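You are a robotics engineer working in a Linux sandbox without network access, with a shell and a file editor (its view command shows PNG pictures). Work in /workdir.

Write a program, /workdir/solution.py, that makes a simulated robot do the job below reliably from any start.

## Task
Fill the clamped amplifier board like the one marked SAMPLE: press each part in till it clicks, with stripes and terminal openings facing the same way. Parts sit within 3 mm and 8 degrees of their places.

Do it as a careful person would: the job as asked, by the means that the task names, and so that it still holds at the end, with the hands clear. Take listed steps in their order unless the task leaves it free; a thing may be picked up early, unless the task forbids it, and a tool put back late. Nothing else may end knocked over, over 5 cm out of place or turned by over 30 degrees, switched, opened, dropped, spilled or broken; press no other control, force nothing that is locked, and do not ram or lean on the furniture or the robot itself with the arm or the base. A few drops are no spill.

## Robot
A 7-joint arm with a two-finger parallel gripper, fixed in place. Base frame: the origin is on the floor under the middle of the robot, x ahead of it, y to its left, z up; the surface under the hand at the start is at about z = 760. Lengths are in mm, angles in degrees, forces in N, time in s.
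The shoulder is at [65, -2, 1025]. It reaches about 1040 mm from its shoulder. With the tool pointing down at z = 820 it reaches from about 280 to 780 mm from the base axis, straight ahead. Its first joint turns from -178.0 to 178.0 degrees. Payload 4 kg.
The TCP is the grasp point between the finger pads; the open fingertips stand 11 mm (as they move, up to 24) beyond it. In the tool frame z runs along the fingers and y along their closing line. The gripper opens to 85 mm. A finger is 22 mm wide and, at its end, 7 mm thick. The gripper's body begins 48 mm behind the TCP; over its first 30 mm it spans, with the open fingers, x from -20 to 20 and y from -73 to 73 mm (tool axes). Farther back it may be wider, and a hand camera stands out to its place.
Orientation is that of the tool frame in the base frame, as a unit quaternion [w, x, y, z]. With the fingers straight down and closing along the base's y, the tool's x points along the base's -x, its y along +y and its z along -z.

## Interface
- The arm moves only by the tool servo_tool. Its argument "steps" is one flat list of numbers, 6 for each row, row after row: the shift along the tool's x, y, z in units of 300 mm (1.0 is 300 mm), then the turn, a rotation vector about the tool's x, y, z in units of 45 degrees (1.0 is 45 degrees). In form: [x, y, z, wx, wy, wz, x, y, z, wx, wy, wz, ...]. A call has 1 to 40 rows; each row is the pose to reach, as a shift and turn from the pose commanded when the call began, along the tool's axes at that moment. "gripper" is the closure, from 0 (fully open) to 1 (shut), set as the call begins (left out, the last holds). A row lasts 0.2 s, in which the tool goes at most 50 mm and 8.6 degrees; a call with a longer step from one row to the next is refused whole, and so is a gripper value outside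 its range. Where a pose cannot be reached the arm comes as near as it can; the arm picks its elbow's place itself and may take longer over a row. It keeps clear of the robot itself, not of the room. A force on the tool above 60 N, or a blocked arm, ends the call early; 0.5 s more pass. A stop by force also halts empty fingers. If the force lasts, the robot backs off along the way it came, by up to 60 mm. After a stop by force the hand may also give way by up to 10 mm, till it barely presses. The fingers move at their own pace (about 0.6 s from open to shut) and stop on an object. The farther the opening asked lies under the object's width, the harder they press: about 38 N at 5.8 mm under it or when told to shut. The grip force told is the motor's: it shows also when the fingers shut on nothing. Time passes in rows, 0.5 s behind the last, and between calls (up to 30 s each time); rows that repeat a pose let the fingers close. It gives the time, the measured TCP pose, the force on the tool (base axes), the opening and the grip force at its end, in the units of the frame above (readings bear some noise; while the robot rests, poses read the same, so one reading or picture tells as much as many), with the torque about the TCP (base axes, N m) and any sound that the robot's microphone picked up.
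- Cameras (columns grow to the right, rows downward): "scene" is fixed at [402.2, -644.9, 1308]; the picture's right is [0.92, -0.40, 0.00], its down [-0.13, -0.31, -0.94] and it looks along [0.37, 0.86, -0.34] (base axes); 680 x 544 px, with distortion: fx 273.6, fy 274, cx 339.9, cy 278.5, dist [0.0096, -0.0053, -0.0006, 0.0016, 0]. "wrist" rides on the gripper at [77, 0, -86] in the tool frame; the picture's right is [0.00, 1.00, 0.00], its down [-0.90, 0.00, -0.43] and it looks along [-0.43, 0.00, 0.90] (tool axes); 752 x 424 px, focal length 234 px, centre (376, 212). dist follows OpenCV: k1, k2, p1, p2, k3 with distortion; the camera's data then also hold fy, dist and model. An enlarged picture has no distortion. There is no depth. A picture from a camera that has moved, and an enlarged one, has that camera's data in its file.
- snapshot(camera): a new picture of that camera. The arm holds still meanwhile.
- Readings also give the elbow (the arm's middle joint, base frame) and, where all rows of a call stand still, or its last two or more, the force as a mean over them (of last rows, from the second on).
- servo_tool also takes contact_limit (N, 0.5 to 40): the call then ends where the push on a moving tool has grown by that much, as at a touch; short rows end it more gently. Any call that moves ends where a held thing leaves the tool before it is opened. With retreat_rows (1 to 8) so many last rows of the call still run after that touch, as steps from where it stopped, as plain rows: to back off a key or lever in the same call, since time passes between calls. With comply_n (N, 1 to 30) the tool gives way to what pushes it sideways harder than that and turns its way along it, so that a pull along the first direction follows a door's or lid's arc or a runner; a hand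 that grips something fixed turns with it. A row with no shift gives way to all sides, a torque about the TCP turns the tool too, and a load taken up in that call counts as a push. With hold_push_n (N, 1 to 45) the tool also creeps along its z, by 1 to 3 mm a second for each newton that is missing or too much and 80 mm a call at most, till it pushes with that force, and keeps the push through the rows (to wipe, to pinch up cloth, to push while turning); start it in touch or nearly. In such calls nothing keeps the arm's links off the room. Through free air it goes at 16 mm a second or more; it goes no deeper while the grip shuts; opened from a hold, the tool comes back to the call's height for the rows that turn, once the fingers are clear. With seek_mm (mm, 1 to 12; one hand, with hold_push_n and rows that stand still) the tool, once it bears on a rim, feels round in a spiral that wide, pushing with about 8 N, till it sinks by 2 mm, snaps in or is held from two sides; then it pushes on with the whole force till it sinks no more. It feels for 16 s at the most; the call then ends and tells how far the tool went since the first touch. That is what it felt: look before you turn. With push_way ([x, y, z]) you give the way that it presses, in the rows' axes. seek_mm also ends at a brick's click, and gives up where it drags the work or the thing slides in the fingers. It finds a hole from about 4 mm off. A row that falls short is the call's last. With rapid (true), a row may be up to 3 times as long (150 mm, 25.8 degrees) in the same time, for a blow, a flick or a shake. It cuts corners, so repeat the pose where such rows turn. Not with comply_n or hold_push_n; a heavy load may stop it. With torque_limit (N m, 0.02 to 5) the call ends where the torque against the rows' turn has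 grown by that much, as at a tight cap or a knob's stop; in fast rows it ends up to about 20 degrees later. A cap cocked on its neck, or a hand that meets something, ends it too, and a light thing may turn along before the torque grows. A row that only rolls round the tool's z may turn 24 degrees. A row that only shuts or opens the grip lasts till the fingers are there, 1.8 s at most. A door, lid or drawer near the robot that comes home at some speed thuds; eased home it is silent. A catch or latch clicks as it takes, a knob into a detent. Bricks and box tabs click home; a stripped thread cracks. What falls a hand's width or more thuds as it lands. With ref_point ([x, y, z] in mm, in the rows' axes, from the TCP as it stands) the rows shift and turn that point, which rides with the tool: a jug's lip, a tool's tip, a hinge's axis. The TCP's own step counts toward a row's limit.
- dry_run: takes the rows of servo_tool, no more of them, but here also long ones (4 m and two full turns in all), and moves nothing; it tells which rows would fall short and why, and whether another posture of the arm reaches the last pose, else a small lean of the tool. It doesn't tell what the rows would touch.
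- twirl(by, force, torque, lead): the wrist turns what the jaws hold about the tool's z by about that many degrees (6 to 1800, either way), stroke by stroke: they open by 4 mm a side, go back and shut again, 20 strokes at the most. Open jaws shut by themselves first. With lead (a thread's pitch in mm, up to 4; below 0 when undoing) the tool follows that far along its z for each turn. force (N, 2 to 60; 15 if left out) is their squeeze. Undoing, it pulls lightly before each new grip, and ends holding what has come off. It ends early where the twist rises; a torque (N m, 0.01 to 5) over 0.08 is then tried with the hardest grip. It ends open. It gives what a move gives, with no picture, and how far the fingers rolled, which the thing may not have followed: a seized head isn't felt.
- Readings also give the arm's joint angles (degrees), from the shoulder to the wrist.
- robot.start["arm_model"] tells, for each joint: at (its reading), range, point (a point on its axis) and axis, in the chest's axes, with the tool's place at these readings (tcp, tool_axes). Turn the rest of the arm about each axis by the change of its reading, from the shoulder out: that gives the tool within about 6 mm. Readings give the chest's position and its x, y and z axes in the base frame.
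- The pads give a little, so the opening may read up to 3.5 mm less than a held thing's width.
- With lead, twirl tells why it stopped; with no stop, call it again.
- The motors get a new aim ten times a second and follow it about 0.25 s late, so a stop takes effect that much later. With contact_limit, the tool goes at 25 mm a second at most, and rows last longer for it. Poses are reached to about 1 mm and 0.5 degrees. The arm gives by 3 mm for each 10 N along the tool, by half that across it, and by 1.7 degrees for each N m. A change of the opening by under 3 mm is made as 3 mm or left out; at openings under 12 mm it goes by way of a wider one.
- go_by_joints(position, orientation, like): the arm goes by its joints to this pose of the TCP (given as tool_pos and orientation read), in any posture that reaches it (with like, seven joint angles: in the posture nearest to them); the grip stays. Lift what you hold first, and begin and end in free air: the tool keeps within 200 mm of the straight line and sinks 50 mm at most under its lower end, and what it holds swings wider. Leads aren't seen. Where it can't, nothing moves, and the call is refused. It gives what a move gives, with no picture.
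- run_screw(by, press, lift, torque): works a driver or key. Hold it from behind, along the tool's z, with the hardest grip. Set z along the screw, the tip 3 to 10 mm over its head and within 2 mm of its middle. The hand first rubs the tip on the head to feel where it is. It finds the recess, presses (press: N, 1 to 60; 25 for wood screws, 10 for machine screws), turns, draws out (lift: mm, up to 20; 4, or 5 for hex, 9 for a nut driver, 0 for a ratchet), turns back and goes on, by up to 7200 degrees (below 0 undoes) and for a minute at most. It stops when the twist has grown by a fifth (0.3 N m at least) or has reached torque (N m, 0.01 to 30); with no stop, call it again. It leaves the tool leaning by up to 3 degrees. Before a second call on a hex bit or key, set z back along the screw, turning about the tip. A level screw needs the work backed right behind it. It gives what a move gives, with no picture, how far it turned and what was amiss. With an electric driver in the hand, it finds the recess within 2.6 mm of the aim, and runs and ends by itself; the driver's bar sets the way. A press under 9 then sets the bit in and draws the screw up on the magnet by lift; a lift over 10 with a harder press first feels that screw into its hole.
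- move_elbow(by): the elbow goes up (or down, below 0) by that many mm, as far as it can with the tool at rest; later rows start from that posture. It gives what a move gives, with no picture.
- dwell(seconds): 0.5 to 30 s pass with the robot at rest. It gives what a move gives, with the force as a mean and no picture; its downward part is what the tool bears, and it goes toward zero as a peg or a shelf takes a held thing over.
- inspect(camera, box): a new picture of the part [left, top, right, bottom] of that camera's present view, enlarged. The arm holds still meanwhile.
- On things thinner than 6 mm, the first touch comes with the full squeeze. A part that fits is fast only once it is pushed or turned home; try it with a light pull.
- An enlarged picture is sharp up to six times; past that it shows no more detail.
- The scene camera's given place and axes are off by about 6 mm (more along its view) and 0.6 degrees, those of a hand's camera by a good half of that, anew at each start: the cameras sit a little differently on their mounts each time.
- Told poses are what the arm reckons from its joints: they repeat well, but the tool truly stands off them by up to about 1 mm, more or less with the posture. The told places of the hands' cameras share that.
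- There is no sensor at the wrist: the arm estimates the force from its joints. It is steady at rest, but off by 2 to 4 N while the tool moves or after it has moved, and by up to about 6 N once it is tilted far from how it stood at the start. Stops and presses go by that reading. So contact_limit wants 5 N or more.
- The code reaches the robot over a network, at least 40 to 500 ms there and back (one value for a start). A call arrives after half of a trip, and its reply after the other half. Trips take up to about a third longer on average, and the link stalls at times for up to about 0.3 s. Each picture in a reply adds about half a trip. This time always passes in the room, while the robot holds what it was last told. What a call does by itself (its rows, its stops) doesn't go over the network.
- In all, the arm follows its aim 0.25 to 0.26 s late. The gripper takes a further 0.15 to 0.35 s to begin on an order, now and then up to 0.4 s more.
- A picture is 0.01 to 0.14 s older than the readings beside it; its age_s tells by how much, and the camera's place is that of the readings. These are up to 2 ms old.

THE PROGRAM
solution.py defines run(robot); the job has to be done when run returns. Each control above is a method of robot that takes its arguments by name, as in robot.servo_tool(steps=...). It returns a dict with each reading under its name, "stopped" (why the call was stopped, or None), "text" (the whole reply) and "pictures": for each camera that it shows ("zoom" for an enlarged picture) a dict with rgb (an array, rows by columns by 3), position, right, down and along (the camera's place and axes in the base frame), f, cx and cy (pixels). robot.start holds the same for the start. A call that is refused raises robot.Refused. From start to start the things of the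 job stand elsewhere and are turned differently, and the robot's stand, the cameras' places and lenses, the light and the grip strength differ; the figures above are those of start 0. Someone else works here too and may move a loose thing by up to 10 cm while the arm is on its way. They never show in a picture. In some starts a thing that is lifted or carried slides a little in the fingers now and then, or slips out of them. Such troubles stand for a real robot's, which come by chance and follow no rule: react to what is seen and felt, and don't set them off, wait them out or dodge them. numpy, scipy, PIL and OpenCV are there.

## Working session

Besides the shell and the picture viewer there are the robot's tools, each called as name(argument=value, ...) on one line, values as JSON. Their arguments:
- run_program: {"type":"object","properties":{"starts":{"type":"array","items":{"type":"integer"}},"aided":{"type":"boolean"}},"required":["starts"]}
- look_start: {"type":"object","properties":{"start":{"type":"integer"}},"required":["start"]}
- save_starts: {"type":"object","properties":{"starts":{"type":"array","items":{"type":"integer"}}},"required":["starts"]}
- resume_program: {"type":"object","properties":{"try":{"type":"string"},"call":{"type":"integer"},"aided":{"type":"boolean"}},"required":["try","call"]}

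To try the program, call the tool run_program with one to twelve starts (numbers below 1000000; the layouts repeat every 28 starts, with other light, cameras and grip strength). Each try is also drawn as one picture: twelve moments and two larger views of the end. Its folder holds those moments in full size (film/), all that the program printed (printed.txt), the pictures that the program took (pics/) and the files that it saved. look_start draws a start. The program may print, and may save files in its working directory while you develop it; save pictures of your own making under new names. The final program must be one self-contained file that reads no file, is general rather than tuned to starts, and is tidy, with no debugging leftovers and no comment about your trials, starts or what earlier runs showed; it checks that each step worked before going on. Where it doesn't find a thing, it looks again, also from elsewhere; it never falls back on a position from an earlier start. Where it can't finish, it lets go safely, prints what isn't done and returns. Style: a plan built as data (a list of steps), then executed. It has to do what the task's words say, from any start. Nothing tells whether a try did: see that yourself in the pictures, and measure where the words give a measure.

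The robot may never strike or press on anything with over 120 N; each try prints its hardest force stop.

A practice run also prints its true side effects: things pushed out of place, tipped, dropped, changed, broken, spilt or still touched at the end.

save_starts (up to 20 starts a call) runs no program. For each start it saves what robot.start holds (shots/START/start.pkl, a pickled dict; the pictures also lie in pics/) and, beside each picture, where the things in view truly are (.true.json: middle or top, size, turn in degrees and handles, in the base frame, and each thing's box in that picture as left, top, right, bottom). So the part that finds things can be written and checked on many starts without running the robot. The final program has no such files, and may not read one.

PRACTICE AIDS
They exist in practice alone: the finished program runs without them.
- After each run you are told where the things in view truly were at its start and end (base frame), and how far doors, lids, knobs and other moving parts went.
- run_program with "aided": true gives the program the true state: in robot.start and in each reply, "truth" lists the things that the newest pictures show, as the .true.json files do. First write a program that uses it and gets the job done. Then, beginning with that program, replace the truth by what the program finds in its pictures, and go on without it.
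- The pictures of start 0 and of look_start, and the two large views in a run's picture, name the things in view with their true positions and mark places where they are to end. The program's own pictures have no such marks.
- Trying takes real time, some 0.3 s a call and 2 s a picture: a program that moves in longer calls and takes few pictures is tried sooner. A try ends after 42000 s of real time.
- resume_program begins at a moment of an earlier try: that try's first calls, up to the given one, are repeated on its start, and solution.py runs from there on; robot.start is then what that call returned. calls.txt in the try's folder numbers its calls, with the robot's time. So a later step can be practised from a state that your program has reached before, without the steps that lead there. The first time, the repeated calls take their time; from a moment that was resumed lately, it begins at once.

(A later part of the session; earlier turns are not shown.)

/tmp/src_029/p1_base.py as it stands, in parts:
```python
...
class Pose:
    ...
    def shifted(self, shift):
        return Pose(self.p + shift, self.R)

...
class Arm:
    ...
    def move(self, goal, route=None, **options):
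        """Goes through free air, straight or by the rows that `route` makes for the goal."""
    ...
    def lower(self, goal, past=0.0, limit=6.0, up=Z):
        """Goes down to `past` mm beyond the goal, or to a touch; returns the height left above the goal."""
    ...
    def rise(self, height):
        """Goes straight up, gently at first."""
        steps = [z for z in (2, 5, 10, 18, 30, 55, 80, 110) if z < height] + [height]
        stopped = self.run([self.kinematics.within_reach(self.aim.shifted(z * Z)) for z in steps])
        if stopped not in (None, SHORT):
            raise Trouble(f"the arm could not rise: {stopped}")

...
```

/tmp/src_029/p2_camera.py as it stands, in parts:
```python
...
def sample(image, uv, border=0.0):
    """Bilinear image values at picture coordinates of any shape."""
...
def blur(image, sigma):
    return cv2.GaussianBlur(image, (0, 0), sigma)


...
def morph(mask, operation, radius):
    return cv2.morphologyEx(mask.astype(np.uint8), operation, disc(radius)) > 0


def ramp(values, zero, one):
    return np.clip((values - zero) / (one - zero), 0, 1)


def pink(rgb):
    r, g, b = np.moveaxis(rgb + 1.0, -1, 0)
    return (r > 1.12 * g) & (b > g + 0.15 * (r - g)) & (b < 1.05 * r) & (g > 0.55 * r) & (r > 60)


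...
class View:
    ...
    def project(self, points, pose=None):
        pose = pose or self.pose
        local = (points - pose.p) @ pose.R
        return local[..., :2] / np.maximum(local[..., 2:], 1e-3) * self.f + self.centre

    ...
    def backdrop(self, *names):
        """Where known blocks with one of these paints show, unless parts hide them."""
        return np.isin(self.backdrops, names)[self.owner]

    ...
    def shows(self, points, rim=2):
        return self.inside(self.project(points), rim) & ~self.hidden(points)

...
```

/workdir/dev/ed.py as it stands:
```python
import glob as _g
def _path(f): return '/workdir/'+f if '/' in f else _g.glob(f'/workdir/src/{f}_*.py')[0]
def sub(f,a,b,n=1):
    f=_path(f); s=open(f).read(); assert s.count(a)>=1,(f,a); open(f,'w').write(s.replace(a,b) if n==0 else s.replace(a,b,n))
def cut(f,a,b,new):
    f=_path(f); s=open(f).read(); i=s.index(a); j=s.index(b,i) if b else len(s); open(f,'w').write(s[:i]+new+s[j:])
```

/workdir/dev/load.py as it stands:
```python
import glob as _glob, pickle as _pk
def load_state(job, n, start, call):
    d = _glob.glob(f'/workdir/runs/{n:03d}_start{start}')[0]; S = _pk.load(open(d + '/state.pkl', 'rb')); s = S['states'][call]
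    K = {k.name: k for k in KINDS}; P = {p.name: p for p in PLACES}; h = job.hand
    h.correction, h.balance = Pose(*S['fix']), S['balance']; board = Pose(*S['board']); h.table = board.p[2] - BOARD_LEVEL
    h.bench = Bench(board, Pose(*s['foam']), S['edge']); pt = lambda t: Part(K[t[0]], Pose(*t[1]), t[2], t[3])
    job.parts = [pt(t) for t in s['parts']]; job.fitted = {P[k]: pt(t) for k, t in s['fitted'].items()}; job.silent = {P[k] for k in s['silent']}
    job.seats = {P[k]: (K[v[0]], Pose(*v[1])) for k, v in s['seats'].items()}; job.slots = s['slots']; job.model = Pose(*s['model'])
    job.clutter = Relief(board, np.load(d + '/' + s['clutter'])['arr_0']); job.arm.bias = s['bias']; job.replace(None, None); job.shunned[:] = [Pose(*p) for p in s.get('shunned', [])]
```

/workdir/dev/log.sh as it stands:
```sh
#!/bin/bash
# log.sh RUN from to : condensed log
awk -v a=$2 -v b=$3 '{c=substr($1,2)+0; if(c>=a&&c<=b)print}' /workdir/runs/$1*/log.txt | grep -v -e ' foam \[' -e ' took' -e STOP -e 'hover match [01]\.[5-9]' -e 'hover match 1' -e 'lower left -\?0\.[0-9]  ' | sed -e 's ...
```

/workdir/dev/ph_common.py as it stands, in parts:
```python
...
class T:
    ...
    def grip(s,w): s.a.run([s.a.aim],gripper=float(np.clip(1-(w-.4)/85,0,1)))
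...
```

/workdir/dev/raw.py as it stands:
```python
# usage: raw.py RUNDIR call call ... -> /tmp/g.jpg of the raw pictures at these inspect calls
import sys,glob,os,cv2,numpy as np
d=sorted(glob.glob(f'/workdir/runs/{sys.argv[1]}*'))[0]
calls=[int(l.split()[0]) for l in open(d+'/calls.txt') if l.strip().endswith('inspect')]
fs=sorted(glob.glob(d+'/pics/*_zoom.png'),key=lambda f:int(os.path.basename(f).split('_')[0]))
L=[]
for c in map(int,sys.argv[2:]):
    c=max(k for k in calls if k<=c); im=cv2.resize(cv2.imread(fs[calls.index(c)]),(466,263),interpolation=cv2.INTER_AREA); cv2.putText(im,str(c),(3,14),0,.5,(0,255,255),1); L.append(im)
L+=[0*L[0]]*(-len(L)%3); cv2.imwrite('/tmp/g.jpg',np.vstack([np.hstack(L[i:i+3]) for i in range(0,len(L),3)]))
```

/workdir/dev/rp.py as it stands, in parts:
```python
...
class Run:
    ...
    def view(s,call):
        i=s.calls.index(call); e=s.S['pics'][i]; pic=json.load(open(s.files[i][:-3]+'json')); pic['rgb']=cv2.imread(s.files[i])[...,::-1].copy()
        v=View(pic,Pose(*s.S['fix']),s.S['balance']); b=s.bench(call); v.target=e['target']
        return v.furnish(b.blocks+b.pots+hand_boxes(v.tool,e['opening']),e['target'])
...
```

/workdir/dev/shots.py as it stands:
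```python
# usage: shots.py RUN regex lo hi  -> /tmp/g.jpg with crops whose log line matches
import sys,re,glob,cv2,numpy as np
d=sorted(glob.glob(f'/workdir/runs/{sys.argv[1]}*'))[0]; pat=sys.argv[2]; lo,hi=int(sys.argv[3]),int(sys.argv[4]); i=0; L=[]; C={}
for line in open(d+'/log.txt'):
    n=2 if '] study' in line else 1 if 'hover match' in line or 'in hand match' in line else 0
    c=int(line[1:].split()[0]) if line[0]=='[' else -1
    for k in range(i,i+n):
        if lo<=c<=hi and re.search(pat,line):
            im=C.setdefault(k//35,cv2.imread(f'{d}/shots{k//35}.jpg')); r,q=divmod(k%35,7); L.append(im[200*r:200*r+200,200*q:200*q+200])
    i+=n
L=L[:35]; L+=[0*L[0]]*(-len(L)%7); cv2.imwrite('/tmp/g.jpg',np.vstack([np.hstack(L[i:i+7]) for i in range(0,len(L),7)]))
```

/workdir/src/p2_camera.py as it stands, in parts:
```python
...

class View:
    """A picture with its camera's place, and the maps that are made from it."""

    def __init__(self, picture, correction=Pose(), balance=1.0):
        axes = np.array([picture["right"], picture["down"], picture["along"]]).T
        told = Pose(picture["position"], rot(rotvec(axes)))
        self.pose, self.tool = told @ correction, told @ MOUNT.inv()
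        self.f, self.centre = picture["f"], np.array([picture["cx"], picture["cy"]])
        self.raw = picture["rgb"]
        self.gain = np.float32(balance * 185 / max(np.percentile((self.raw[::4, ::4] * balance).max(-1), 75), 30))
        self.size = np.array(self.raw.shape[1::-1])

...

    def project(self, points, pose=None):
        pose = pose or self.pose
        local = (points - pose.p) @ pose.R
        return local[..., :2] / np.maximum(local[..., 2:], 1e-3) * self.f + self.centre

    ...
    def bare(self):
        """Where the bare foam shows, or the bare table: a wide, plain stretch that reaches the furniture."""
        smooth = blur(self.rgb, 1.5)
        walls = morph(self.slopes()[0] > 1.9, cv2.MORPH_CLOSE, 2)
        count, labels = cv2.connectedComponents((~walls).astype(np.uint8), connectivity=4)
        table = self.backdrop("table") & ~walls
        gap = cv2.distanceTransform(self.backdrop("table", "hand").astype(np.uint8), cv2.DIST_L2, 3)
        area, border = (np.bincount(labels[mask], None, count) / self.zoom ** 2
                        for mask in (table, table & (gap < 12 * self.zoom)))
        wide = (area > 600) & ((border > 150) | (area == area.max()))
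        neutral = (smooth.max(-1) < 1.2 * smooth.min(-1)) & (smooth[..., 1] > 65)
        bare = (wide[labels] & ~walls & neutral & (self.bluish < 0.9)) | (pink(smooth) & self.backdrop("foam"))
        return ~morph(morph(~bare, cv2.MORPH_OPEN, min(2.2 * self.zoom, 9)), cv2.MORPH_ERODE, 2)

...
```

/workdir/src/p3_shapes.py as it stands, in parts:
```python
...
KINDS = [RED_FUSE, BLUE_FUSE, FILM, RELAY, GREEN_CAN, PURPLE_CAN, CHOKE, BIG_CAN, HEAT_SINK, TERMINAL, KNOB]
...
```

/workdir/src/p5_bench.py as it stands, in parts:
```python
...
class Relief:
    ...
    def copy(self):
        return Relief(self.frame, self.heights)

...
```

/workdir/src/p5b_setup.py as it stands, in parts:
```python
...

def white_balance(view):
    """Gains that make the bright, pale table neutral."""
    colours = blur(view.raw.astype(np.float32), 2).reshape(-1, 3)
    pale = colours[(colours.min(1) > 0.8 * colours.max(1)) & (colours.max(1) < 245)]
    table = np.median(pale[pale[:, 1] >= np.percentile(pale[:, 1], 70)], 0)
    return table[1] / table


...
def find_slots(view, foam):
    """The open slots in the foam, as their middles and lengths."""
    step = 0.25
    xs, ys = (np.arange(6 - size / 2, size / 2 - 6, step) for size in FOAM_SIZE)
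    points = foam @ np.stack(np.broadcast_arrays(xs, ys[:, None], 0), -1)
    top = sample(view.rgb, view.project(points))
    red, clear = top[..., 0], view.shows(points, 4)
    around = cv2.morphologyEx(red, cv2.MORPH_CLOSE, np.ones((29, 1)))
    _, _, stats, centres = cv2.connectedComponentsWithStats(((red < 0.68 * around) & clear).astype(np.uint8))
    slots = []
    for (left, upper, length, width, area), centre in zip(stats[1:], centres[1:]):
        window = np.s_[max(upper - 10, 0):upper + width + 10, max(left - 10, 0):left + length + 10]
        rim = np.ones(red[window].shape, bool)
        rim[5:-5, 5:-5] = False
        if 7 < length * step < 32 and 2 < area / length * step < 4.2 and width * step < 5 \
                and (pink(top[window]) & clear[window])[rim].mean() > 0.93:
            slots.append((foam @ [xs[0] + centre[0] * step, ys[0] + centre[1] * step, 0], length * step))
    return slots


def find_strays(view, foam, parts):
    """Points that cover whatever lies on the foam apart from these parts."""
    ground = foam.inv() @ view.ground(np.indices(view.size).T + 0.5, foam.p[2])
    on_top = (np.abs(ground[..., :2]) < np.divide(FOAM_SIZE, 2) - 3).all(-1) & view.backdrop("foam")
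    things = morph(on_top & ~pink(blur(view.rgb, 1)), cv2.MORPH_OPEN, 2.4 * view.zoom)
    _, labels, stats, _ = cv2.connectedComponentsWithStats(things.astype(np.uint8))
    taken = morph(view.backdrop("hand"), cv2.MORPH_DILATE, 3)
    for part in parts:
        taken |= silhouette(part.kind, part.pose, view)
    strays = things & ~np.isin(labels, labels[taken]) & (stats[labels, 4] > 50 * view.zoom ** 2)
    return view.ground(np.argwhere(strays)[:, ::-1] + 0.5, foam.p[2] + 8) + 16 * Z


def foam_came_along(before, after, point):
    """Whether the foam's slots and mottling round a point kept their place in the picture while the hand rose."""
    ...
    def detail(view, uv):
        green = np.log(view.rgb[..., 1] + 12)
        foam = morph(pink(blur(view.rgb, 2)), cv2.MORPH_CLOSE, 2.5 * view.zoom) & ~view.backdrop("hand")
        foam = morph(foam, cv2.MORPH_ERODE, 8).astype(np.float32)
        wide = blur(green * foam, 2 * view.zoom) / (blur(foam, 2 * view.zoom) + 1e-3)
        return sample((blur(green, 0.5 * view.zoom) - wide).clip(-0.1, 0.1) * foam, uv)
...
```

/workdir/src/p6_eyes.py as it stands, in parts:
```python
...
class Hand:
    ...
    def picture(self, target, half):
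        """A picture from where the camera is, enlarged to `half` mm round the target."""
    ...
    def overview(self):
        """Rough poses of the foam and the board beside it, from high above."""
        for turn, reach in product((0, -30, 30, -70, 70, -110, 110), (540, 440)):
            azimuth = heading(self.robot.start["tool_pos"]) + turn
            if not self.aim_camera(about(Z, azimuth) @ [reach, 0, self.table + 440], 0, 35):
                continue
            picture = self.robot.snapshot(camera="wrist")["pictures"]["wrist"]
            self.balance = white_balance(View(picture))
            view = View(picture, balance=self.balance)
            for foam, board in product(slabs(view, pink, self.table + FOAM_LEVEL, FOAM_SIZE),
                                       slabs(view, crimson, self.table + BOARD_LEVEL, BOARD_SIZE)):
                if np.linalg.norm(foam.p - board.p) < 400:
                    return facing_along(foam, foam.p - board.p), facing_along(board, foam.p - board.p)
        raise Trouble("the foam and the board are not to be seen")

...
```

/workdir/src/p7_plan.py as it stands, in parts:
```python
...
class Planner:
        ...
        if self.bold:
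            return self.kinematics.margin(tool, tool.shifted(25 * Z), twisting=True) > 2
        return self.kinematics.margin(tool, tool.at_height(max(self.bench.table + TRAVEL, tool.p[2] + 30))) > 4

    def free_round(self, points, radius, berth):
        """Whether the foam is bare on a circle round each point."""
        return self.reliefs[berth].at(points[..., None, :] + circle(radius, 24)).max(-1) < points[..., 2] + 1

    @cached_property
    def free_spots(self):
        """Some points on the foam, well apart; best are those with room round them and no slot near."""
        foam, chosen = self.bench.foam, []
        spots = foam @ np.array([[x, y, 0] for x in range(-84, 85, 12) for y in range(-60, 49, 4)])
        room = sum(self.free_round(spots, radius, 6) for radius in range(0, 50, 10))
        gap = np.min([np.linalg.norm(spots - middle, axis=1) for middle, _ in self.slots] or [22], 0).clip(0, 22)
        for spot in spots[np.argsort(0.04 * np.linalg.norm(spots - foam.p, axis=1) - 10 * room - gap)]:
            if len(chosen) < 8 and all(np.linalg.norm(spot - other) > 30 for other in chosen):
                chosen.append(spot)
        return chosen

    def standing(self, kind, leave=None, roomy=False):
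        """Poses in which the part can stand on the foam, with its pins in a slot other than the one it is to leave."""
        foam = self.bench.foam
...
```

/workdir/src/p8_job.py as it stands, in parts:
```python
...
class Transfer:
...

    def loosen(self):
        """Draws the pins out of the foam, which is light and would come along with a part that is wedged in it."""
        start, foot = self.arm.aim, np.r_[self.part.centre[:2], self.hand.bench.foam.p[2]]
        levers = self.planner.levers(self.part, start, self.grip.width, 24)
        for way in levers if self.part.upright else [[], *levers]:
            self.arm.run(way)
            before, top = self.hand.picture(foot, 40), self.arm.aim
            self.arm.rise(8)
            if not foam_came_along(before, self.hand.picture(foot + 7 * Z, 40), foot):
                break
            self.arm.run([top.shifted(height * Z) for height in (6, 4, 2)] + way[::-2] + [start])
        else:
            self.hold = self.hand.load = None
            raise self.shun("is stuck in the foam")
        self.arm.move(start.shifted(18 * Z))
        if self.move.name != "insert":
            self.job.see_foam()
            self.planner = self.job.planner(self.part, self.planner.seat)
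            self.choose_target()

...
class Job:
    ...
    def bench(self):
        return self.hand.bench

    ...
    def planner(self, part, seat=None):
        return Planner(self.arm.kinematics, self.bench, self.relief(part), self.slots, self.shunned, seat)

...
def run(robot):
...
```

```bash
cd /workdir && python - <<'E'
exec(open('/workdir/dev/ed.py').read())
cut('p8','    def loosen(self):','        else:\n            self.hold = self.hand.load = None','''    def lifts_foam(self, foot):
        """Rises a little and tells whether the foam has come along."""
        before = self.hand.picture(foot, 40)
        self.arm.rise(8)
        return foam_came_along(before, self.hand.picture(foot + 7 * Z, 40), foot)

    def loosen(self):
        """Draws the pins out of the foam, which is light and would come along with a part that is wedged in it."""
        start, foot = self.arm.aim, np.r_[self.part.centre[:2], self.hand.bench.foam.p[2]]
        levers = self.planner.levers(self.part, start, self.grip.width, 24)
        for way in levers if self.part.upright else [[], *levers]:
            self.arm.run(way)
            top = self.arm.aim
            if self.lifts_foam(foot):
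                self.arm.run([top.shifted(height * Z) for height in (6, 4, 2)] + way[::-2] + [start])
                continue
            self.arm.move(start.shifted(16 * Z))
            if not self.lifts_foam(foot):
                break
            self.arm.lower(start, limit=8)
''')
sub('p8','''        self.arm.move(start.shifted(18 * Z))
        if self.move.name''','''        if self.move.name''')
E
grep -n "def loosen" -A26 src/p8_job.py; cat > /tmp/o1.py <<'E'
exec(open('/workdir/dev/rp.py').read())
r=Run(29,12)
calls=[c for c in r.calls]
import re
L=[l for l in open(r.dir+'/log.txt') if ' foam [' in l]
print(len(L)); print(''.join(l[:70] for l in L[:6])); print([int(l.split()[-1]) for l in L])
E
python /tmp/o1.py
```

```text
81:    def loosen(self):
82-        """Draws the pins out of the foam, which is light and would come along with a part that is wedged in it."""
83-        start, foot = self.arm.aim, np.r_[self.part.centre[:2], self.hand.bench.foam.p[2]]
84-        levers = self.planner.levers(self.part, start, self.grip.width, 24)
85-        for way in levers if self.part.upright else [[], *levers]:
86-            self.arm.run(way)
87-            top = self.arm.aim
88-            if self.lifts_foam(foot):
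89-                self.arm.run([top.shifted(height * Z) for height in (6, 4, 2)] + way[::-2] + [start])
90-                continue
91-            self.arm.move(start.shifted(16 * Z))
92-            if not self.lifts_foam(foot):
93-                break
94-            self.arm.lower(start, limit=8)
95-        else:
96-            self.hold = self.hand.load = None
97-            raise self.shun("is stuck in the foam")
98-        if self.move.name != "insert":
99-            self.job.see_foam()
100-            self.planner = self.job.planner(self.part, self.planner.seat)
101-            self.choose_target()
102-
103-    def choose_target(self):
104-        for _ in self.planner.moods():
105-            self.target = self.planner.target(self.kind, self.move, self.grip.width, self.hold)
106-            if self.target:
107-                return
57
[155 305s] foam [271.  -12.   -7.6] -0.4 slots 5
[174 358s] foam [269.7 -11.6  -7.6] 0.1 slots 11
[276 537s] foam [270.9 -11.2  -7.6] 0.5 slots 8
[295 588s] foam [270.7 -12.   -7.6] -0.5 slots 14
[310 624s] foam [271.  -11.1  -7.6] -0.6 slots 10
[345 704s] foam [269.3 -11.5  -7.6] 0.1 slots 12

[5, 11, 8, 14, 10, 12, 4, 7, 14, 6, 7, 3, 8, 13, 2, 15, 11, 11, 10, 16, 13, 11, 15, 8, 5, 13, 13, 12, 14, 6, 12, 5, 5, 12, 4, 3, 6, 16, 11, 12, 13, 15, 9, 10, 15, 12, 5, 9, 8, 12, 15, 15, 6, 12, 15, 9, 8]
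```

```bash
cd /workdir && cat > /tmp/o2.py <<'E'
exec(open('/workdir/dev/rp.py').read())
for d in sorted(glob.glob('/workdir/runs/02[6-9]_start*')):
    n,s=int(os.path.basename(d)[:3]),int(d.split('start')[-1])
    if not os.path.exists(d+'/state.pkl'): continue
    r=Run(n,s); cs=[int(l[1:].split()[0]) for l in open(d+'/log.txt') if ' foam [' in l]
    F=[];T=[];C=[];P=[]
    for c in cs[:30:4]:
        v=r.before(c,1)[0]; f=morph(v.backdrop('foam'),cv2.MORPH_ERODE,6); t=v.backdrop('table')&(v.raw.min(-1)>.8*v.raw.max(-1))&(v.raw[...,1]>100)
        px=v.raw[f]; hi=px[px[:,1]>np.percentile(px[:,1],70)]
        F.append(np.median(hi,0)); T.append(np.percentile(v.raw[t],75,axis=0)); C.append((px[:,0]>250).mean()); P.append(pink(blur(v.rgb,1))[f].mean())
    print(n,s,'bal',np.round(r.S['balance'],2).tolist(),'foam',np.median(F,0),'table',np.median(T,0),'clip %.2f'%np.max(C),'pink %.2f'%np.min(P))
E
python /tmp/o2.py; python dev/raw.py 029_start12 155 174 276 1367 1382 1404
```

```text
26 1 bal [0.9599999785423279, 1.0, 1.0] foam [220.  170.5 183. ] table [188.5 180.5 175. ] clip 0.01 pink 0.97
26 10 bal [0.9700000286102295, 1.0, 0.9100000262260437] foam [186.5 151.5 180. ] table [158.5 160.  172. ] clip 0.00 pink 0.96
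26 19 bal [1.0, 1.0, 0.949999988079071] foam [234.  195.5 224. ] table [204. 207. 216.] clip 0.52 pink 0.93
26 20 bal [0.9599999785423279, 1.0, 1.0099999904632568] foam [230. 179. 195.] table [190.5 183.  182.5] clip 0.06 pink 0.94
26 24 bal [0.949999988079071, 1.0, 0.9800000190734863] foam [207. 161. 180.] table [178.5 171.5 174.5] clip 0.00 pink 0.94
26 27 bal [1.0, 1.0, 0.949999988079071] foam [220.5 181.5 207.5] table [186.5 190.  197. ] clip 0.01 pink 0.95
26 7 bal [0.9599999785423279, 1.0, 1.0] foam [221.5 172.5 190.5] table [184.  178.  178.5] clip 0.15 pink 0.99
28 1 bal [0.9599999785423279, 1.0, 1.0] foam [224.5 174.  187. ] table [184.5 176.  172. ] clip 0.00 pink 0.95
28 2 bal [0.9599999785423279, 1.0, 0.949999988079071] foam [229.5 186.  210. ] table [195.  194.5 198.5] clip 0.00 pink 0.98
28 27 bal [1.0, 1.0, 0.949999988079071] foam [218.5 180.  205.5] table [186.  189.  196.5] clip 0.00 pink 0.95
28 4 bal [0.9599999785423279, 1.0, 1.0099999904632568] foam [233.5 182.5 198.5] table [200.5 193.  190. ] clip 0.22 pink 0.92
28 5 bal [0.9700000286102295, 1.0, 1.0099999904632568] foam [218.  171.  184.5] table [180.  175.5 172. ] clip 0.00 pink 0.95
28 7 bal [0.9599999785423279, 1.0, 1.0] foam [216.  168.  185.5] table [178.5 172.  173.5] clip 0.15 pink 0.96
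29 11 bal [0.9700000286102295, 1.0, 0.9700000286102295] foam [212.5 169.  192. ] table [179.  175.5 181. ] clip 0.00 pink 0.91
29 12 bal [0.9700000286102295, 1.0, 0.9700000286102295] foam [255.  224.5 248.5] table [233.5 226.  228. ] clip 0.83 pink 0.39
numpy/_core/fromnumeric.py:3860: RuntimeWarning: Mean of empty slice.
  return _methods._mean(a, axis=axis, dtype=dtype,
numpy/_core/_methods.py:144: RuntimeWarning: invalid value encountered in scalar divide
  ret = ret.dtype.type(ret / rcount)
Traceback (most recent call last):
  File "/tmp/o2.py", line 11, in <module>
    print(n,s,'bal',np.round(r.S['balance'],2).tolist(),'foam',np.median(F,0),'table',np.median(T,0),'clip %.2f'%np.max(C),'pink %.2f'%np.min(P))
                                                                                                                 ~~~~~~^^^
ValueError: zero-size array to reduction operation maximum which has no identity
```

View /tmp/g.jpg

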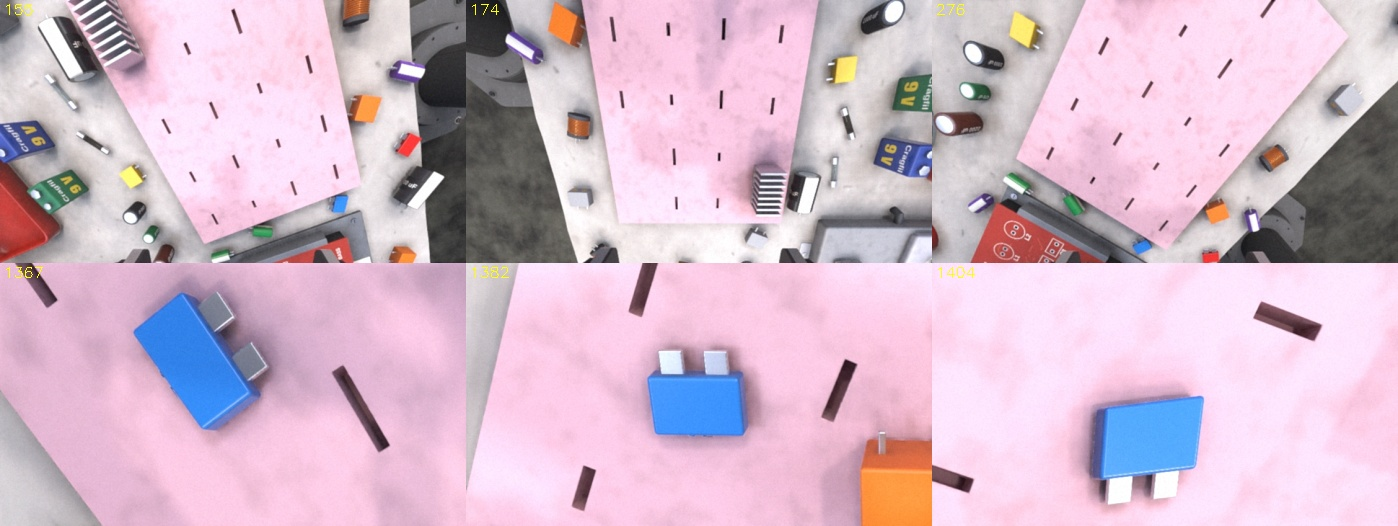

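```bash
cd /workdir && grep -n "\.raw\|\.gain" src/*.py dev/trace.py dev/rp.py dev/ds.py; python - <<'E'
exec(open('/workdir/dev/ed.py').read())
sub('p2','''class View:''','''def balanced(raw, balance):
    """A picture's colours at an even brightness, with the red and blue restored that overexposed pink has lost."""
    rgb = raw * np.float32(balance)
    r, g, b = np.moveaxis(blur(rgb, 1), -1, 0)
    washed = (blur(raw[..., 0], 1) > 245) & (np.minimum(r, b) > 1.025 * g)
    rgb = np.maximum(rgb, (washed * rgb[..., 1])[..., None] * [1.19, 1, 1.07])
    return (rgb * 185 / max(np.percentile(rgb[::4, ::4].max(-1), 75), 30)).astype(np.float16)


class View:''')
cut('p2','        self.raw = picture["rgb"]','    def project(','''        self.colours = balanced(picture["rgb"], balance)
        self.size = np.array(self.colours.shape[1::-1])

    @property
    def rgb(self):
        return self.colours.astype(np.float32)

''')
sub('p5b','def white_balance(view):','def white_balance(raw):')
sub('p5b','blur(view.raw.astype(np.float32), 2)','blur(raw.astype(np.float32), 2)')
sub('p6','white_balance(View(picture))','white_balance(picture["rgb"])')
E
cat > /tmp/o2.py <<'E'
exec(open('/workdir/dev/rp.py').read())
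for n,s in ((29,12),(26,19),(28,4),(29,11)):
    r=Run(n,s); d=r.dir; cs=[int(l[1:].split()[0]) for l in open(d+'/log.txt') if ' foam [' in l]
    P=[];N=[];T=[];A=[]
    for c in cs[::3]:
        v=r.before(c,1)[0]; f=morph(v.backdrop('foam'),cv2.MORPH_ERODE,6); pk=pink(blur(v.rgb,1))
        P.append(round(float(pk[f].mean()),2)); N.append(len(find_slots(v,r.bench(r.calls[max(i for i,k in enumerate(r.calls) if k<=c)+1]).foam))); A.append(int((pk&v.backdrop('table')).sum()/v.zoom**2))
    print(n,s,P,N,A)
t=time.time(); v=r.view(r.calls[50]); print(time.time()-t)
E
python /tmp/o2.py
```

```text
src/p2_camera.py:57:        self.raw = picture["rgb"]
src/p2_camera.py:58:        self.gain = np.float32(balance * 185 / max(np.percentile((self.raw[::4, ::4] * balance).max(-1), 75), 30))
src/p2_camera.py:59:        self.size = np.array(self.raw.shape[1::-1])
src/p2_camera.py:63:        return self.raw * self.gain
src/p5b_setup.py:16:    colours = blur(view.raw.astype(np.float32), 2).reshape(-1, 3)
29 12 [0.95, 0.95, 0.96, 0.7, 0.94, 0.94, 0.97, 0.96, 0.99, 0.96, 0.99, 0.98, 0.98, 0.97, 0.98, 0.94, 0.92, 0.99, 0.98] [14, 14, 15, 9, 14, 14, 14, 11, 13, 15, 14, 14, 14, 15, 14, 12, 14, 16, 12] [20, 91, 39, 55, 70, 63, 63, 50, 99, 79, 40, 111, 59, 25, 26, 31, 69, 46, 15]
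26 19 [0.97, 0.94, 0.94, 0.94, 0.96, 0.94, 0.96, 0.96, 0.93, 0.94, 0.97, 0.99, 1.0] [13, 10, 11, 10, 12, 10, 13, 13, 10, 11, 11, 13, 15] [2, 43, 70, 9, 0, 14, 5, 7, 28, 31, 23, 21, 26]
28 4 [0.95, 0.95, 0.96, 0.95, 0.94, 0.96, 0.95, 0.96, 0.95, 0.96, 0.96, 0.94, 0.95, 0.94, 0.93, 0.97, 0.99] [13, 11, 11, 12, 14, 12, 13, 12, 12, 12, 12, 13, 12, 13, 13, 13, 13] [17, 33, 88, 61, 84, 75, 10, 44, 103, 16, 34, 38, 62, 46, 24, 47, 8]
29 11 [0.99, 0.99, 0.97, 0.95, 0.97, 0.96, 0.96, 0.95, 0.96, 0.9, 0.91, 0.89, 0.89, 0.89, 0.95, 0.95, 0.95, 0.95] [14, 14, 12, 14, 12, 15, 12, 13, 12, 11, 9, 9, 10, 10, 12, 12, 13, 13] [73, 42, 28, 51, 30, 79, 84, 107, 150, 20, 105, 134, 26, 13, 46, 45, 49, 85]
0.05106687545776367
```

```bash
cd /workdir && cat > /tmp/o3.py <<'E'
exec(open('/workdir/dev/rp.py').read())
r=Run(29,12); d=r.dir; cs=[int(l[1:].split()[0]) for l in open(d+'/log.txt') if ' foam [' in l]
P=[]
for c in cs:
    v=r.before(c,1)[0]; f=morph(v.backdrop('foam'),cv2.MORPH_ERODE,6); P.append(round(float(pink(blur(v.rgb,1))[f].mean()),2))
print(P)
c=cs[int(np.argmin(P))]; v=r.before(c,1)[0]; pk=pink(blur(v.rgb,1))
k=max(i for i,q in enumerate(r.calls) if q<=c); raw=cv2.imread(r.files[k])
bad=morph(v.backdrop('foam')&~pk,cv2.MORPH_OPEN,5); print(np.percentile(raw[bad][:,::-1],(10,50,90),axis=0))
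im=np.clip(v.rgb[...,::-1],0,255).astype('u1'); im2=im.copy(); im2[pk]=(0,200,0)
cv2.imwrite('/tmp/g.jpg',cv2.resize(np.hstack([raw,im,im2]),None,fx=.6,fy=.6,interpolation=cv2.INTER_AREA))
E
python /tmp/o3.py
```

```text
[0.95, 0.97, 1.0, 0.95, 0.72, 0.94, 0.96, 0.98, 0.98, 0.7, 0.94, 0.98, 0.94, 0.96, 0.97, 0.94, 0.97, 0.94, 0.97, 0.95, 0.96, 0.96, 0.97, 0.99, 0.99, 0.97, 0.95, 0.96, 0.99, 0.99, 0.99, 0.98, 0.98, 0.98, 0.93, 0.83, 0.98, 0.98, 0.93, 0.97, 0.98, 0.93, 0.98, 0.97, 0.95, 0.94, 0.97, 0.97, 0.92, 0.97, 0.99, 0.99, 0.78, 0.99, 0.98, 0.99, 0.98]
[[251. 239. 251.]
 [255. 245. 255.]
 [255. 250. 255.]]
```

View /tmp/g.jpg

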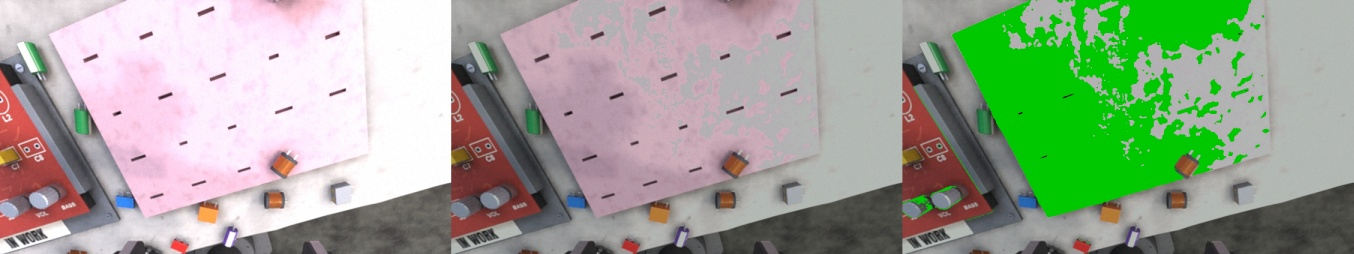

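```bash
cd /workdir && python - <<'E'
exec(open('/workdir/dev/ed.py').read())
cut('p2','    r, g, b = np.moveaxis(blur(rgb, 1), -1, 0)\n    washed','    return (rgb * 185','''    r, g, b = np.moveaxis(blur(rgb, 1) + 1, -1, 0)
    washed = ramp(blur(raw[..., 0], 1) * 1.0, 240, 250) * ramp(np.minimum(r, b) / g, 1.0, 1.04)
    rgb = rgb + washed[..., None] * np.maximum(rgb[..., 1:2] * [1.19, 1, 1.07] - rgb, 0)
''')
sub('p2','''        self.size = np.array(self.colours''','''        self.glare = blur(picture["rgb"], 1).min(-1) > 230
        self.size = np.array(self.colours''')
sub('p2','''    @cached_property
    def tone(self):''','''    @cached_property
    def foamy(self):
        """Where the picture has the foam's colour, or is too bright to tell."""
        return pink(blur(self.rgb, 1)) | self.glare

    @cached_property
    def tone(self):''')
sub('p2','(pink(smooth) & self.backdrop("foam"))','(self.foamy & self.backdrop("foam"))')
sub('p5b','''    top = sample(view.rgb, view.project(points))
    red, clear = top[..., 0], view.shows(points, 4)
''','''    red, foamy = (sample(image, view.project(points)) for image in (view.rgb[..., 0], np.float32(view.foamy)))
    clear = view.shows(points, 4)
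''')
sub('p5b','(pink(top[window]) & clear[window])[rim].mean() > 0.93','(foamy * clear)[window][rim].mean() > 0.93')
sub('p5b','on_top & ~pink(blur(view.rgb, 1))','on_top & ~view.foamy')
sub('p5b','morph(pink(blur(view.rgb, 2)), cv2.MORPH_CLOSE','morph(view.foamy, cv2.MORPH_CLOSE')
E
sed -i 's/pk=pink(blur(v.rgb,1))/pk=v.foamy/' /tmp/o2.py; python /tmp/o2.py; grep -n "pink(" src/*.py | cut -c1-150
```

```text
29 12 [0.97, 0.95, 0.96, 0.99, 0.95, 0.95, 0.98, 0.96, 0.99, 0.97, 0.99, 0.98, 0.98, 0.97, 0.98, 0.95, 0.94, 0.99, 0.98] [14, 14, 15, 16, 14, 14, 14, 11, 13, 15, 14, 14, 14, 15, 14, 12, 14, 16, 12] [3728, 710, 6113, 15277, 19749, 12078, 1173, 11154, 7121, 6860, 926, 5031, 6795, 9545, 3912, 11038, 22438, 7062, 7651]
26 19 [0.97, 0.94, 0.94, 0.94, 0.96, 0.94, 0.96, 0.96, 0.93, 0.95, 0.97, 0.99, 1.0] [13, 10, 11, 10, 12, 10, 13, 13, 10, 11, 11, 13, 15] [1160, 729, 322, 204, 6411, 309, 3205, 21, 223, 410, 174, 211, 116]
28 4 [0.96, 0.96, 0.97, 0.95, 0.94, 0.96, 0.95, 0.96, 0.95, 0.96, 0.96, 0.94, 0.95, 0.95, 0.93, 0.97, 0.99] [13, 11, 11, 12, 14, 12, 13, 12, 12, 12, 12, 13, 12, 13, 13, 13, 13] [199, 157, 171, 168, 121, 232, 26, 166, 203, 114, 202, 92, 170, 108, 24, 211, 143]
29 11 [0.99, 0.99, 0.97, 0.95, 0.97, 0.96, 0.96, 0.95, 0.96, 0.9, 0.91, 0.89, 0.89, 0.89, 0.95, 0.95, 0.95, 0.95] [14, 14, 12, 14, 12, 15, 12, 13, 12, 11, 9, 9, 10, 10, 12, 12, 13, 13] [167, 342, 193, 100, 183, 148, 285, 250, 366, 103, 293, 399, 192, 218, 232, 209, 244, 338]
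0.054456233978271484
src/p2_camera.py:39:def pink(rgb):
src/p2_camera.py:46:    return (r > 1.4 * g) & (r > 1.35 * b) & (r > 45) & ~pink(rgb)
src/p2_camera.py:126:        return pink(blur(self.rgb, 1)) | self.glare
src/p2_camera.py:184:        foamless = ~pink(self.rgb)
src/p6_eyes.py:140:        if (pink(view.rgb) & view.backdrop("table")).sum() > 1500 * view.zoom ** 2:
```

```bash
cd /workdir && python - <<'E'
exec(open('/workdir/dev/off.py').read())
for k in KINDS: print(k.name,k.size,k.spacing,k.pin_width,k.round,k.keyed)
E
awk '{c=substr($1,2)+0; if(c>=0)print}' runs/029_start11/log.txt | grep -n -e TROUBLE | cut -c1-140
```

```text
red fuse [19.   5.  12.6] 9.2 5.2 False False
blue fuse [19.   5.  12.6] 9.2 5.2 False False
film capacitor [18.  10.  15.7] 11 1.4 False False
relay [20.  16.  16.7] 12 1.4 False False
green capacitor [13. 13. 21.] 5.2 1.4 True True
purple capacitor [13. 13. 21.] 5.2 1.4 True True
choke [18.  18.  18.9] 8 1.4 True False
large capacitor [25.  25.  36.3] 10 1.4 True True
heat sink [40.  22.  29.8] 24 1.4 False False
terminal block [20.  12.  15.7] 10 1.4 False True
knob [16. 16. 15.] 0.0 1.4 True False
234:[702 1582s] TROUBLE no green capacitor is to be found J [ 50.  35.  40. 104. -28.  51. -12.]
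239:[793 1729s] TROUBLE no green capacitor is to be found J [ 57.  38.  52. 105. -37.  55.  -4.]
338:[1021 2214s] TROUBLE the pins of the large capacitor do not find the slot J [ 35.  77.  -5.  26.  30. 109.  39.]
366:[1101 2361s] TROUBLE the pins of the large capacitor do not find the slot J [ 41.  73.  -0.  38.  32. 101.  43.]
430:[1236 2701s] TROUBLE the knob sits badly in the fingers J [ 44.  36.   3. 112.  53.  22.  83.]
441:[1261 2759s] TROUBLE the knob sits badly in the fingers J [44. 43. -5. 94. 40. 49. 62.]
477:[1344 2945s] TROUBLE the relay does not sit still in the fingers J [ 38.  49. -36.  84.  32.  58.  52.]
600:[1711 3757s] TROUBLE the knob sits badly in the fingers J [  6.  38. -15. 110. -34.  21. -96.]
623:[1761 3876s] TROUBLE the knob is not between the fingers J [ 12.  49. -30.  88.  29.  51.  68.]
656:[1852 4043s] TROUBLE the pins of the large capacitor do not find the slot J [ 36.  77.  -3.  26.  28. 108.  40.]
684:[1932 4190s] TROUBLE the pins of the large capacitor do not find the slot J [ 41.  74.   0.  36.  32. 102.  45.]
698:[2068 4466s] TROUBLE no green capacitor is to be found J [ 31.  31.  12. 104.  -8.  46. -27.]
711:[2197 4723s] TROUBLE no green capacitor is to be found J [ 34.  31.  17. 103. -12.  47. -23.]
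736:[2468 5258s] TROUBLE no green capacitor is to be found J [ 30.  31.  12. 104.  -8.  46. -26.]
```

```bash
cd /workdir && dev/log.sh 029_start11 955 1030 | head -40; python dev/shots.py 029_start11 "large cap|in hand" 940 1110
```

```text
[955] ih [0. -0. 0.] turn 0.0 E [1.3 -0.1 0.7] y37 t0
[957] L 2.9 touch
[960] L 3.1 touch
[963] L 2.8 touch
[966] L 3.1 touch
[969] L 2.9 touch
[972] L 3.1 touch
[975] L 2.8 touch
[978] L 3.0 touch
[981] L 2.8 touch
[984] L 3.0 touch
[987] L 2.8 touch
[990] L 2.8 touch
[993] L 2.9 touch
[996] L 3.0 touch
[999] L 3.0 touch
[1002] L 3.0 touch
[1005] L 2.8 touch
[1008] L 3.1 touch
[1011] L 2.9 touch
[1014] L 2.9 touch
[1017] L 2.9 touch
[1020] L 3.0 touch
[1021] TROUBLE the pins of the large cap do not find the slot J [35. 77. -5. 26. 30. 109. 39.]
[1024] L 0.2 touch
```

View /tmp/g.jpg

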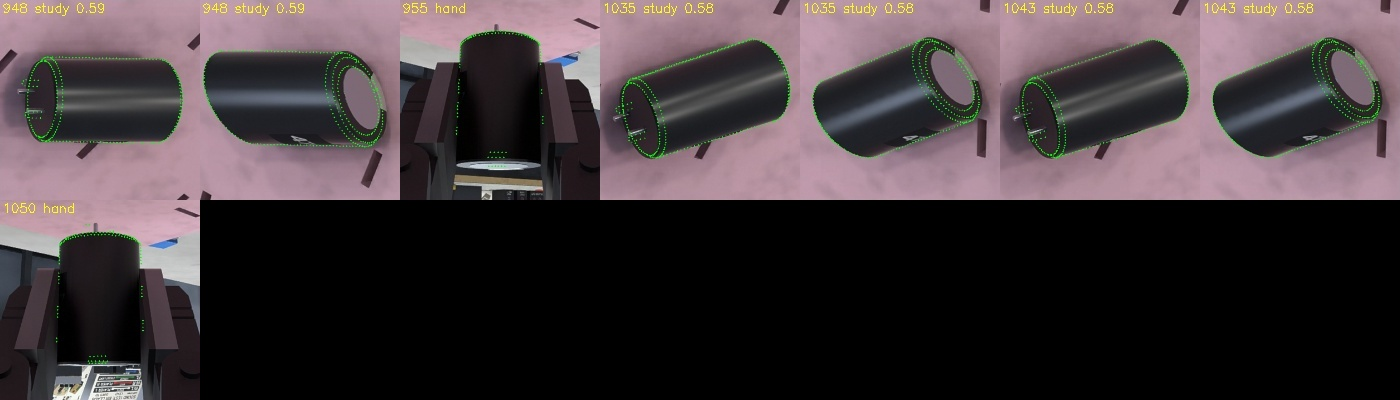

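```bash
cd /workdir && cat src/p4_fit.py | sed -n 1,186p; grep -n "twins" -B2 -A8 src/p3_shapes.py | head -60
```

```text
# ---------------------------------------------------------------- fitting shapes to pictures


def edge_sight(edges, facing):
    """Which edge samples show, and which lie on the outline; facing gives cosines with the way to the camera."""
    first, second = facing(edges[:, 6:9]), facing(edges[:, 9:12])
    outline = first * second < 0
    shown = np.where(edges[:, 12] == OUTLINE, outline, np.maximum(first, second) > 0.12 * ~outline)
    return shown & (facing(edges[:, 14:17]) > edges[:, 17]), outline


def edge_offsets(view, edges, pose, reach):
    """Finds the picture's edges near a shape's own: points, picture normals, offsets in mm and weights."""
    way = unit(pose.inv() @ view.pose.p - edges[:, :3])
    shown, outline = edge_sight(edges, lambda columns: (way * columns).sum(1))
    points = pose @ edges[:, :3]
    uv = view.project(points)
    along = view.project(points + edges[:, 3:6] @ pose.R.T) - uv
    scale = view.scale(pose.p)
    shown &= edges[:, 12] != GRAIN
    shown &= view.inside(uv, reach * scale + 3) & ~view.hidden(points) & (np.hypot(*along.T) > 0.25 * scale)
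    points, uv, along = points[shown], uv[shown], unit(along[shown])
    normal = along[:, ::-1] * [1, -1]
    step = max(0.5, reach * scale / 10)
    offsets = np.arange(-12, 13) * step
    spots = uv[:, None] + offsets[:, None] * normal[:, None]
    profile = sum(sample(view.tone, spots + side * along[:, None]) for side in (-0.3 * scale, 0, 0.3 * scale)) / 3
    gap = max(1, int(round(1.0 / step)))
    slope = np.zeros(profile.shape[:2])
    slope[:, gap:-gap] = np.linalg.norm(profile[:, 2 * gap:] - profile[:, :-2 * gap], axis=-1)
    peak = (slope > np.roll(slope, 1, 1)) & (slope >= np.roll(slope, -1, 1))
    peak[:, :gap + 1] = peak[:, -gap - 1:] = False
    worth = peak * slope / (slope + 0.15) * np.exp(-(offsets / scale / reach) ** 2)
    best = worth.argmax(1).clip(1, len(offsets) - 2)
    before, here, after = (slope[np.arange(len(best)), best + k] for k in (-1, 0, 1))
    found = offsets[best] + step * (0.5 * (before - after) / np.minimum(before - 2 * here + after, -1e-6)).clip(-1, 1)
    weight = edges[shown, 13] * np.where(outline[shown], 1.0, 0.6)
    return points, normal, found / scale, weight, (worth.max(1) > 0) * here ** 2 / (here ** 2 + 0.07 ** 2)


def refine(shape, pose, views, slack=(3, 3, 3, 15, 15, 15), axes=np.eye(3), pivot=Z * 0, reaches=(1.5, 1, 0.7, 0.5, 0.5)):
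    """Pulls a shape onto the edges in the pictures; slack is the doubt in its shifts and turns along the axes.

    Returns the pose and the share of its edges that were found.
    """
    start, stiffness, share = pose, np.kron(np.eye(2), axes.T) / np.array(slack, float)[:, None], 0.0
    for reach in reaches:
        centre = pose @ pivot
        rows = [stiffness]
        sides = [stiffness @ np.r_[start @ pivot - centre, rotvec(start.R @ pose.R.T)]]
        found = total = 1e-6
        for view in views:
            points, normal, offset, weight, strength = edge_offsets(view, shape.edges, pose, reach)
            base = view.project(points)
            slopes = np.stack([((view.project(points + 0.1 * axis) - base) * normal).sum(1) for axis in np.eye(3)], 1)
            slopes /= 0.1 * view.scale(pose.p)
            trust = strength / (1 + (offset / (0.4 * reach)) ** 2)
            root = np.sqrt(weight * trust / 4) / (0.4 * reach)
            rows.append(root[:, None] * np.hstack([slopes, np.radians(np.cross(points - centre, slopes))]))
            sides.append(root * offset)
            found += (weight * strength * np.exp(-(offset / 0.6) ** 2)).sum()
            total += weight.sum()
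        step = np.linalg.lstsq(np.vstack(rows), np.concatenate(sides), rcond=None)[0]
        pose, share = Pose(centre, pose.R).nudged(step) @ Pose(-pivot), found / total * (total > 1)
    return pose, share


def align(views, part):
    """Shifts each camera by the little that makes its picture agree with the others about the part."""
    shape, grid = part.kind.fine, 0.5 * (np.indices((9, 9)).reshape(2, -1).T - 4) @ np.eye(2, 3)
    for view in views:
        sight = rot(shortest_turn(Z, view.pose.p - part.centre))
        shifts = grid @ sight.T
        evidence = rate(shape, np.tile(part.pose.R, (len(grid), 1, 1)), part.pose.p + shifts, [view], True)[0]
        start = part.pose.shifted(shifts[(evidence - 0.015 * np.abs(evidence) * (grid ** 2).sum(1)).argmax()])
        pose = refine(shape, start, [view], (0.5, 0.5, 0.01, 0.01, 0.01, 0.01), sight, reaches=(0.7, 0.5))[0]
        view.pose = view.pose.shifted(part.pose.p - pose.p)


def rate(shape, R, p, views, narrow=False):
    """How well a shape explains the pictures in each of many poses.

    Returns the evidence, for comparing these poses, and the match, which is near 1 for a true find.
    """
    skin, edges = shape.skin, shape.edges
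    R, paint = R.astype(np.float32), skin[:, 7].astype(int)
    sums = np.zeros((6, len(R)))
    for view in views:
        axes = view.pose.R.T.astype(np.float32) @ R
        origin = ((p - view.pose.p) @ view.pose.R).astype(np.float32)
        way = -unit(((origin + axes @ skin[:, :3].mean(0))[:, None] @ axes)[:, 0])

        def pixels(pose, point):
            x, y, z = ((axes[:, k] @ point.T + origin[:, k, None])[pose] for k in range(3))
            x, y = x / z, y / z
            u, v = (x * view.f + view.centre[0]).astype(int), (y * view.f + view.centre[1]).astype(int)
            within = (u >= 0) & (u < view.size[0]) & (v >= 0) & (v < view.size[1])
            index = (v * view.size[0] + u) * within
            return x, y, index, within & (view.depth.ravel()[index] > z - 2.5)

        facing = way @ skin[:, 3:6].T
        which = np.nonzero(facing > 0.15)
        _, _, index, shown = pixels(which, skin[:, :3])
        weight = facing[which] * skin[which[1], 6]
        value = 0.01 * view.paints.reshape(-1, len(PAINTS))[index, paint[which[1]]]
        sums[:3] += [np.bincount(which[0], weight * term, len(R)) for term in (shown * value, shown, 1)]

        which = np.nonzero(edge_sight(edges, lambda columns: way @ columns.T)[0])
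        x, y, index, shown = pixels(which, edges[:, :3])
        along_x, along_y, along_z = ((axes[:, k] @ edges[:, 3:6].T)[which] for k in range(3))
        du, dv = along_x - x * along_z, along_y - y * along_z
        length = np.hypot(du, dv) + 1e-6
        cos, sin = view.edges[int(narrow)].reshape(-1, 2)[index].T
        value = np.maximum(((dv * dv - du * du) * cos - 2 * du * dv * sin) / length ** 2, -0.2)
        weight = edges[which[1], 13] * np.minimum(length, 1)
        sums[3:] += [np.bincount(which[0], weight * term, len(R)) for term in (shown * value, shown, 1)]
    painted, seen_area, area, lined, seen_length, length = sums + 1e-6
    evidence = (painted * 0.15 + lined - 0.25 * seen_length) / len(views)
    return evidence, 0.4 * painted / (0.75 * seen_area + 0.25 * area) + 0.8 * lined / (0.75 * seen_length + 0.25 * length)


def judge(kind, poses, views):
    """Evidence and match for each of a few poses of a part."""
    return rate(kind.fine, np.array([pose.R for pose in poses]), np.array([pose.p for pose in poses]), views, True)


def silhouette(kind, pose, view):
    inside = np.zeros(view.size[::-1], np.uint8)
    cv2.fillConvexPoly(inside, cv2.convexHull(view.project(pose @ kind.body).clip(-9999, 9999).astype(np.int32)), 1)
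    return inside > 0


def oversize(kind, pose, views):
    """From 0 to 1: how sure it is that the coloured patch at this pose is too large for such parts."""
    if kind.paint not in HUES:
        return 0.0
    ratios = []
    for view in views:
        inside = silhouette(kind, pose, view)
        labels = cv2.connectedComponents((view.paints[..., PAINTS.index(kind.paint)] > 50).astype(np.uint8))[1]
        ratios.append((np.isin(labels, labels[inside]) & (labels > 0)).sum() / (inside.sum() + 1))
    return ramp(np.median(ratios) / (1 if kind in FUSES else 2), 1.2, 1.7)


def enclosed(kind, pose, views):
    """From 0 to 1: how sure it is that this is a piece of some larger thing, as no bare table shows round it."""
    shares = []
    for view in views:
        gap = cv2.distanceTransform((~silhouette(kind, pose, view)).astype(np.uint8), cv2.DIST_L2, 3) / view.scale(pose.p)
        band = (gap > 2) & (gap < 8) & ~view.backdrop("hand")
        shares.append((band & (view.bare | ~view.backdrop("table"))).sum() / (band.sum() + 1))
    return ramp(np.median(shares), 0.42, 0.15)


def sleeved(kind, pose, views):
    """From 0 to 1: how sure it is that a standing knob is really a capacitor, whose bright top has a dark rim."""
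    if kind is not KNOB or pose.R[2, 2] < 0.9:
        return 0.0
    tones = [sample(view.tone, view.project(pose @ circle(6, 32, kind.height))).mean(-1) for view in views]
    return ramp(np.median([np.ptp(np.percentile(tone, (15, 85))) for tone in tones]), 0.5, 0.9)


def fit_in_hand(kind, hold, view):
    """How a part sits between the fingers, given how it was taken: it may have slid up or down, or swivelled.

    One picture does not tell how far off the part is, so that is left as it was. A can's stripe tells if it has spun.
    """
    side, centre = view.tool.R[:, 1], view.tool @ hold @ kind.middle
    sight = unit(view.pose.p - centre)
    axes = np.column_stack([unit(np.cross(side, sight)), side, unit(sight - side * (sight @ side))])

    def spun(pose):
        spins = range(-39, 40, 3) if kind.style == "can" and sight @ pose.R[:, 0] > 0 else (0,)
        options = [pose @ Pose(R=about(Z, spin)) for spin in spins]
        return options[judge(kind, options, [view])[0].argmax()]
    taken = spun(view.tool @ hold)
    slide, turn = np.reshape(np.meshgrid(np.arange(-9, 9.1, 0.75), range(-30, 31, 3)), (2, -1))
    R = about(side, turn) @ taken.R
    p = centre + np.outer(slide, Z) - R @ kind.middle
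    best = (rate(kind.fine, R, p, [view], True)[0] - 0.7 * np.abs(turn)).argmax()
    kept, slid = (spun(refine(kind.fine, pose, [view], (0.5, 0.1, 0.01, 0.01, swivel, 0.01), axes, kind.middle)[0])
                  for pose, swivel in ((taken, 0.2), (Pose(p[best], R[best]), 1.0)))
    evidence, match = np.diff(judge(kind, [kept, slid], [view]))[:, 0]
    return view.tool.inv() @ (slid if evidence > 20 and match > 0.11 else kept)
164-            turns = np.concatenate([turns, about(X, 90) @ turns])
165-        slips = np.arange(-6, 6.1, 1) if style == "fins" else [0]
166:        self.twins = [Pose(self.middle + slip * X, turn) @ Pose(-self.middle) for turn in turns for slip in slips]
167-
168-    def build(self, pitch):
169-        shape = Shape(pitch)
170-        getattr(self, "build_" + self.style)(shape)
171-        for x in (-self.spacing / 2, self.spacing / 2) if self.spacing else ():
172-            shape.pin(x, self.pin_width, (self.width + self.depth) / 4)
173-        return shape.finish()
174-
```

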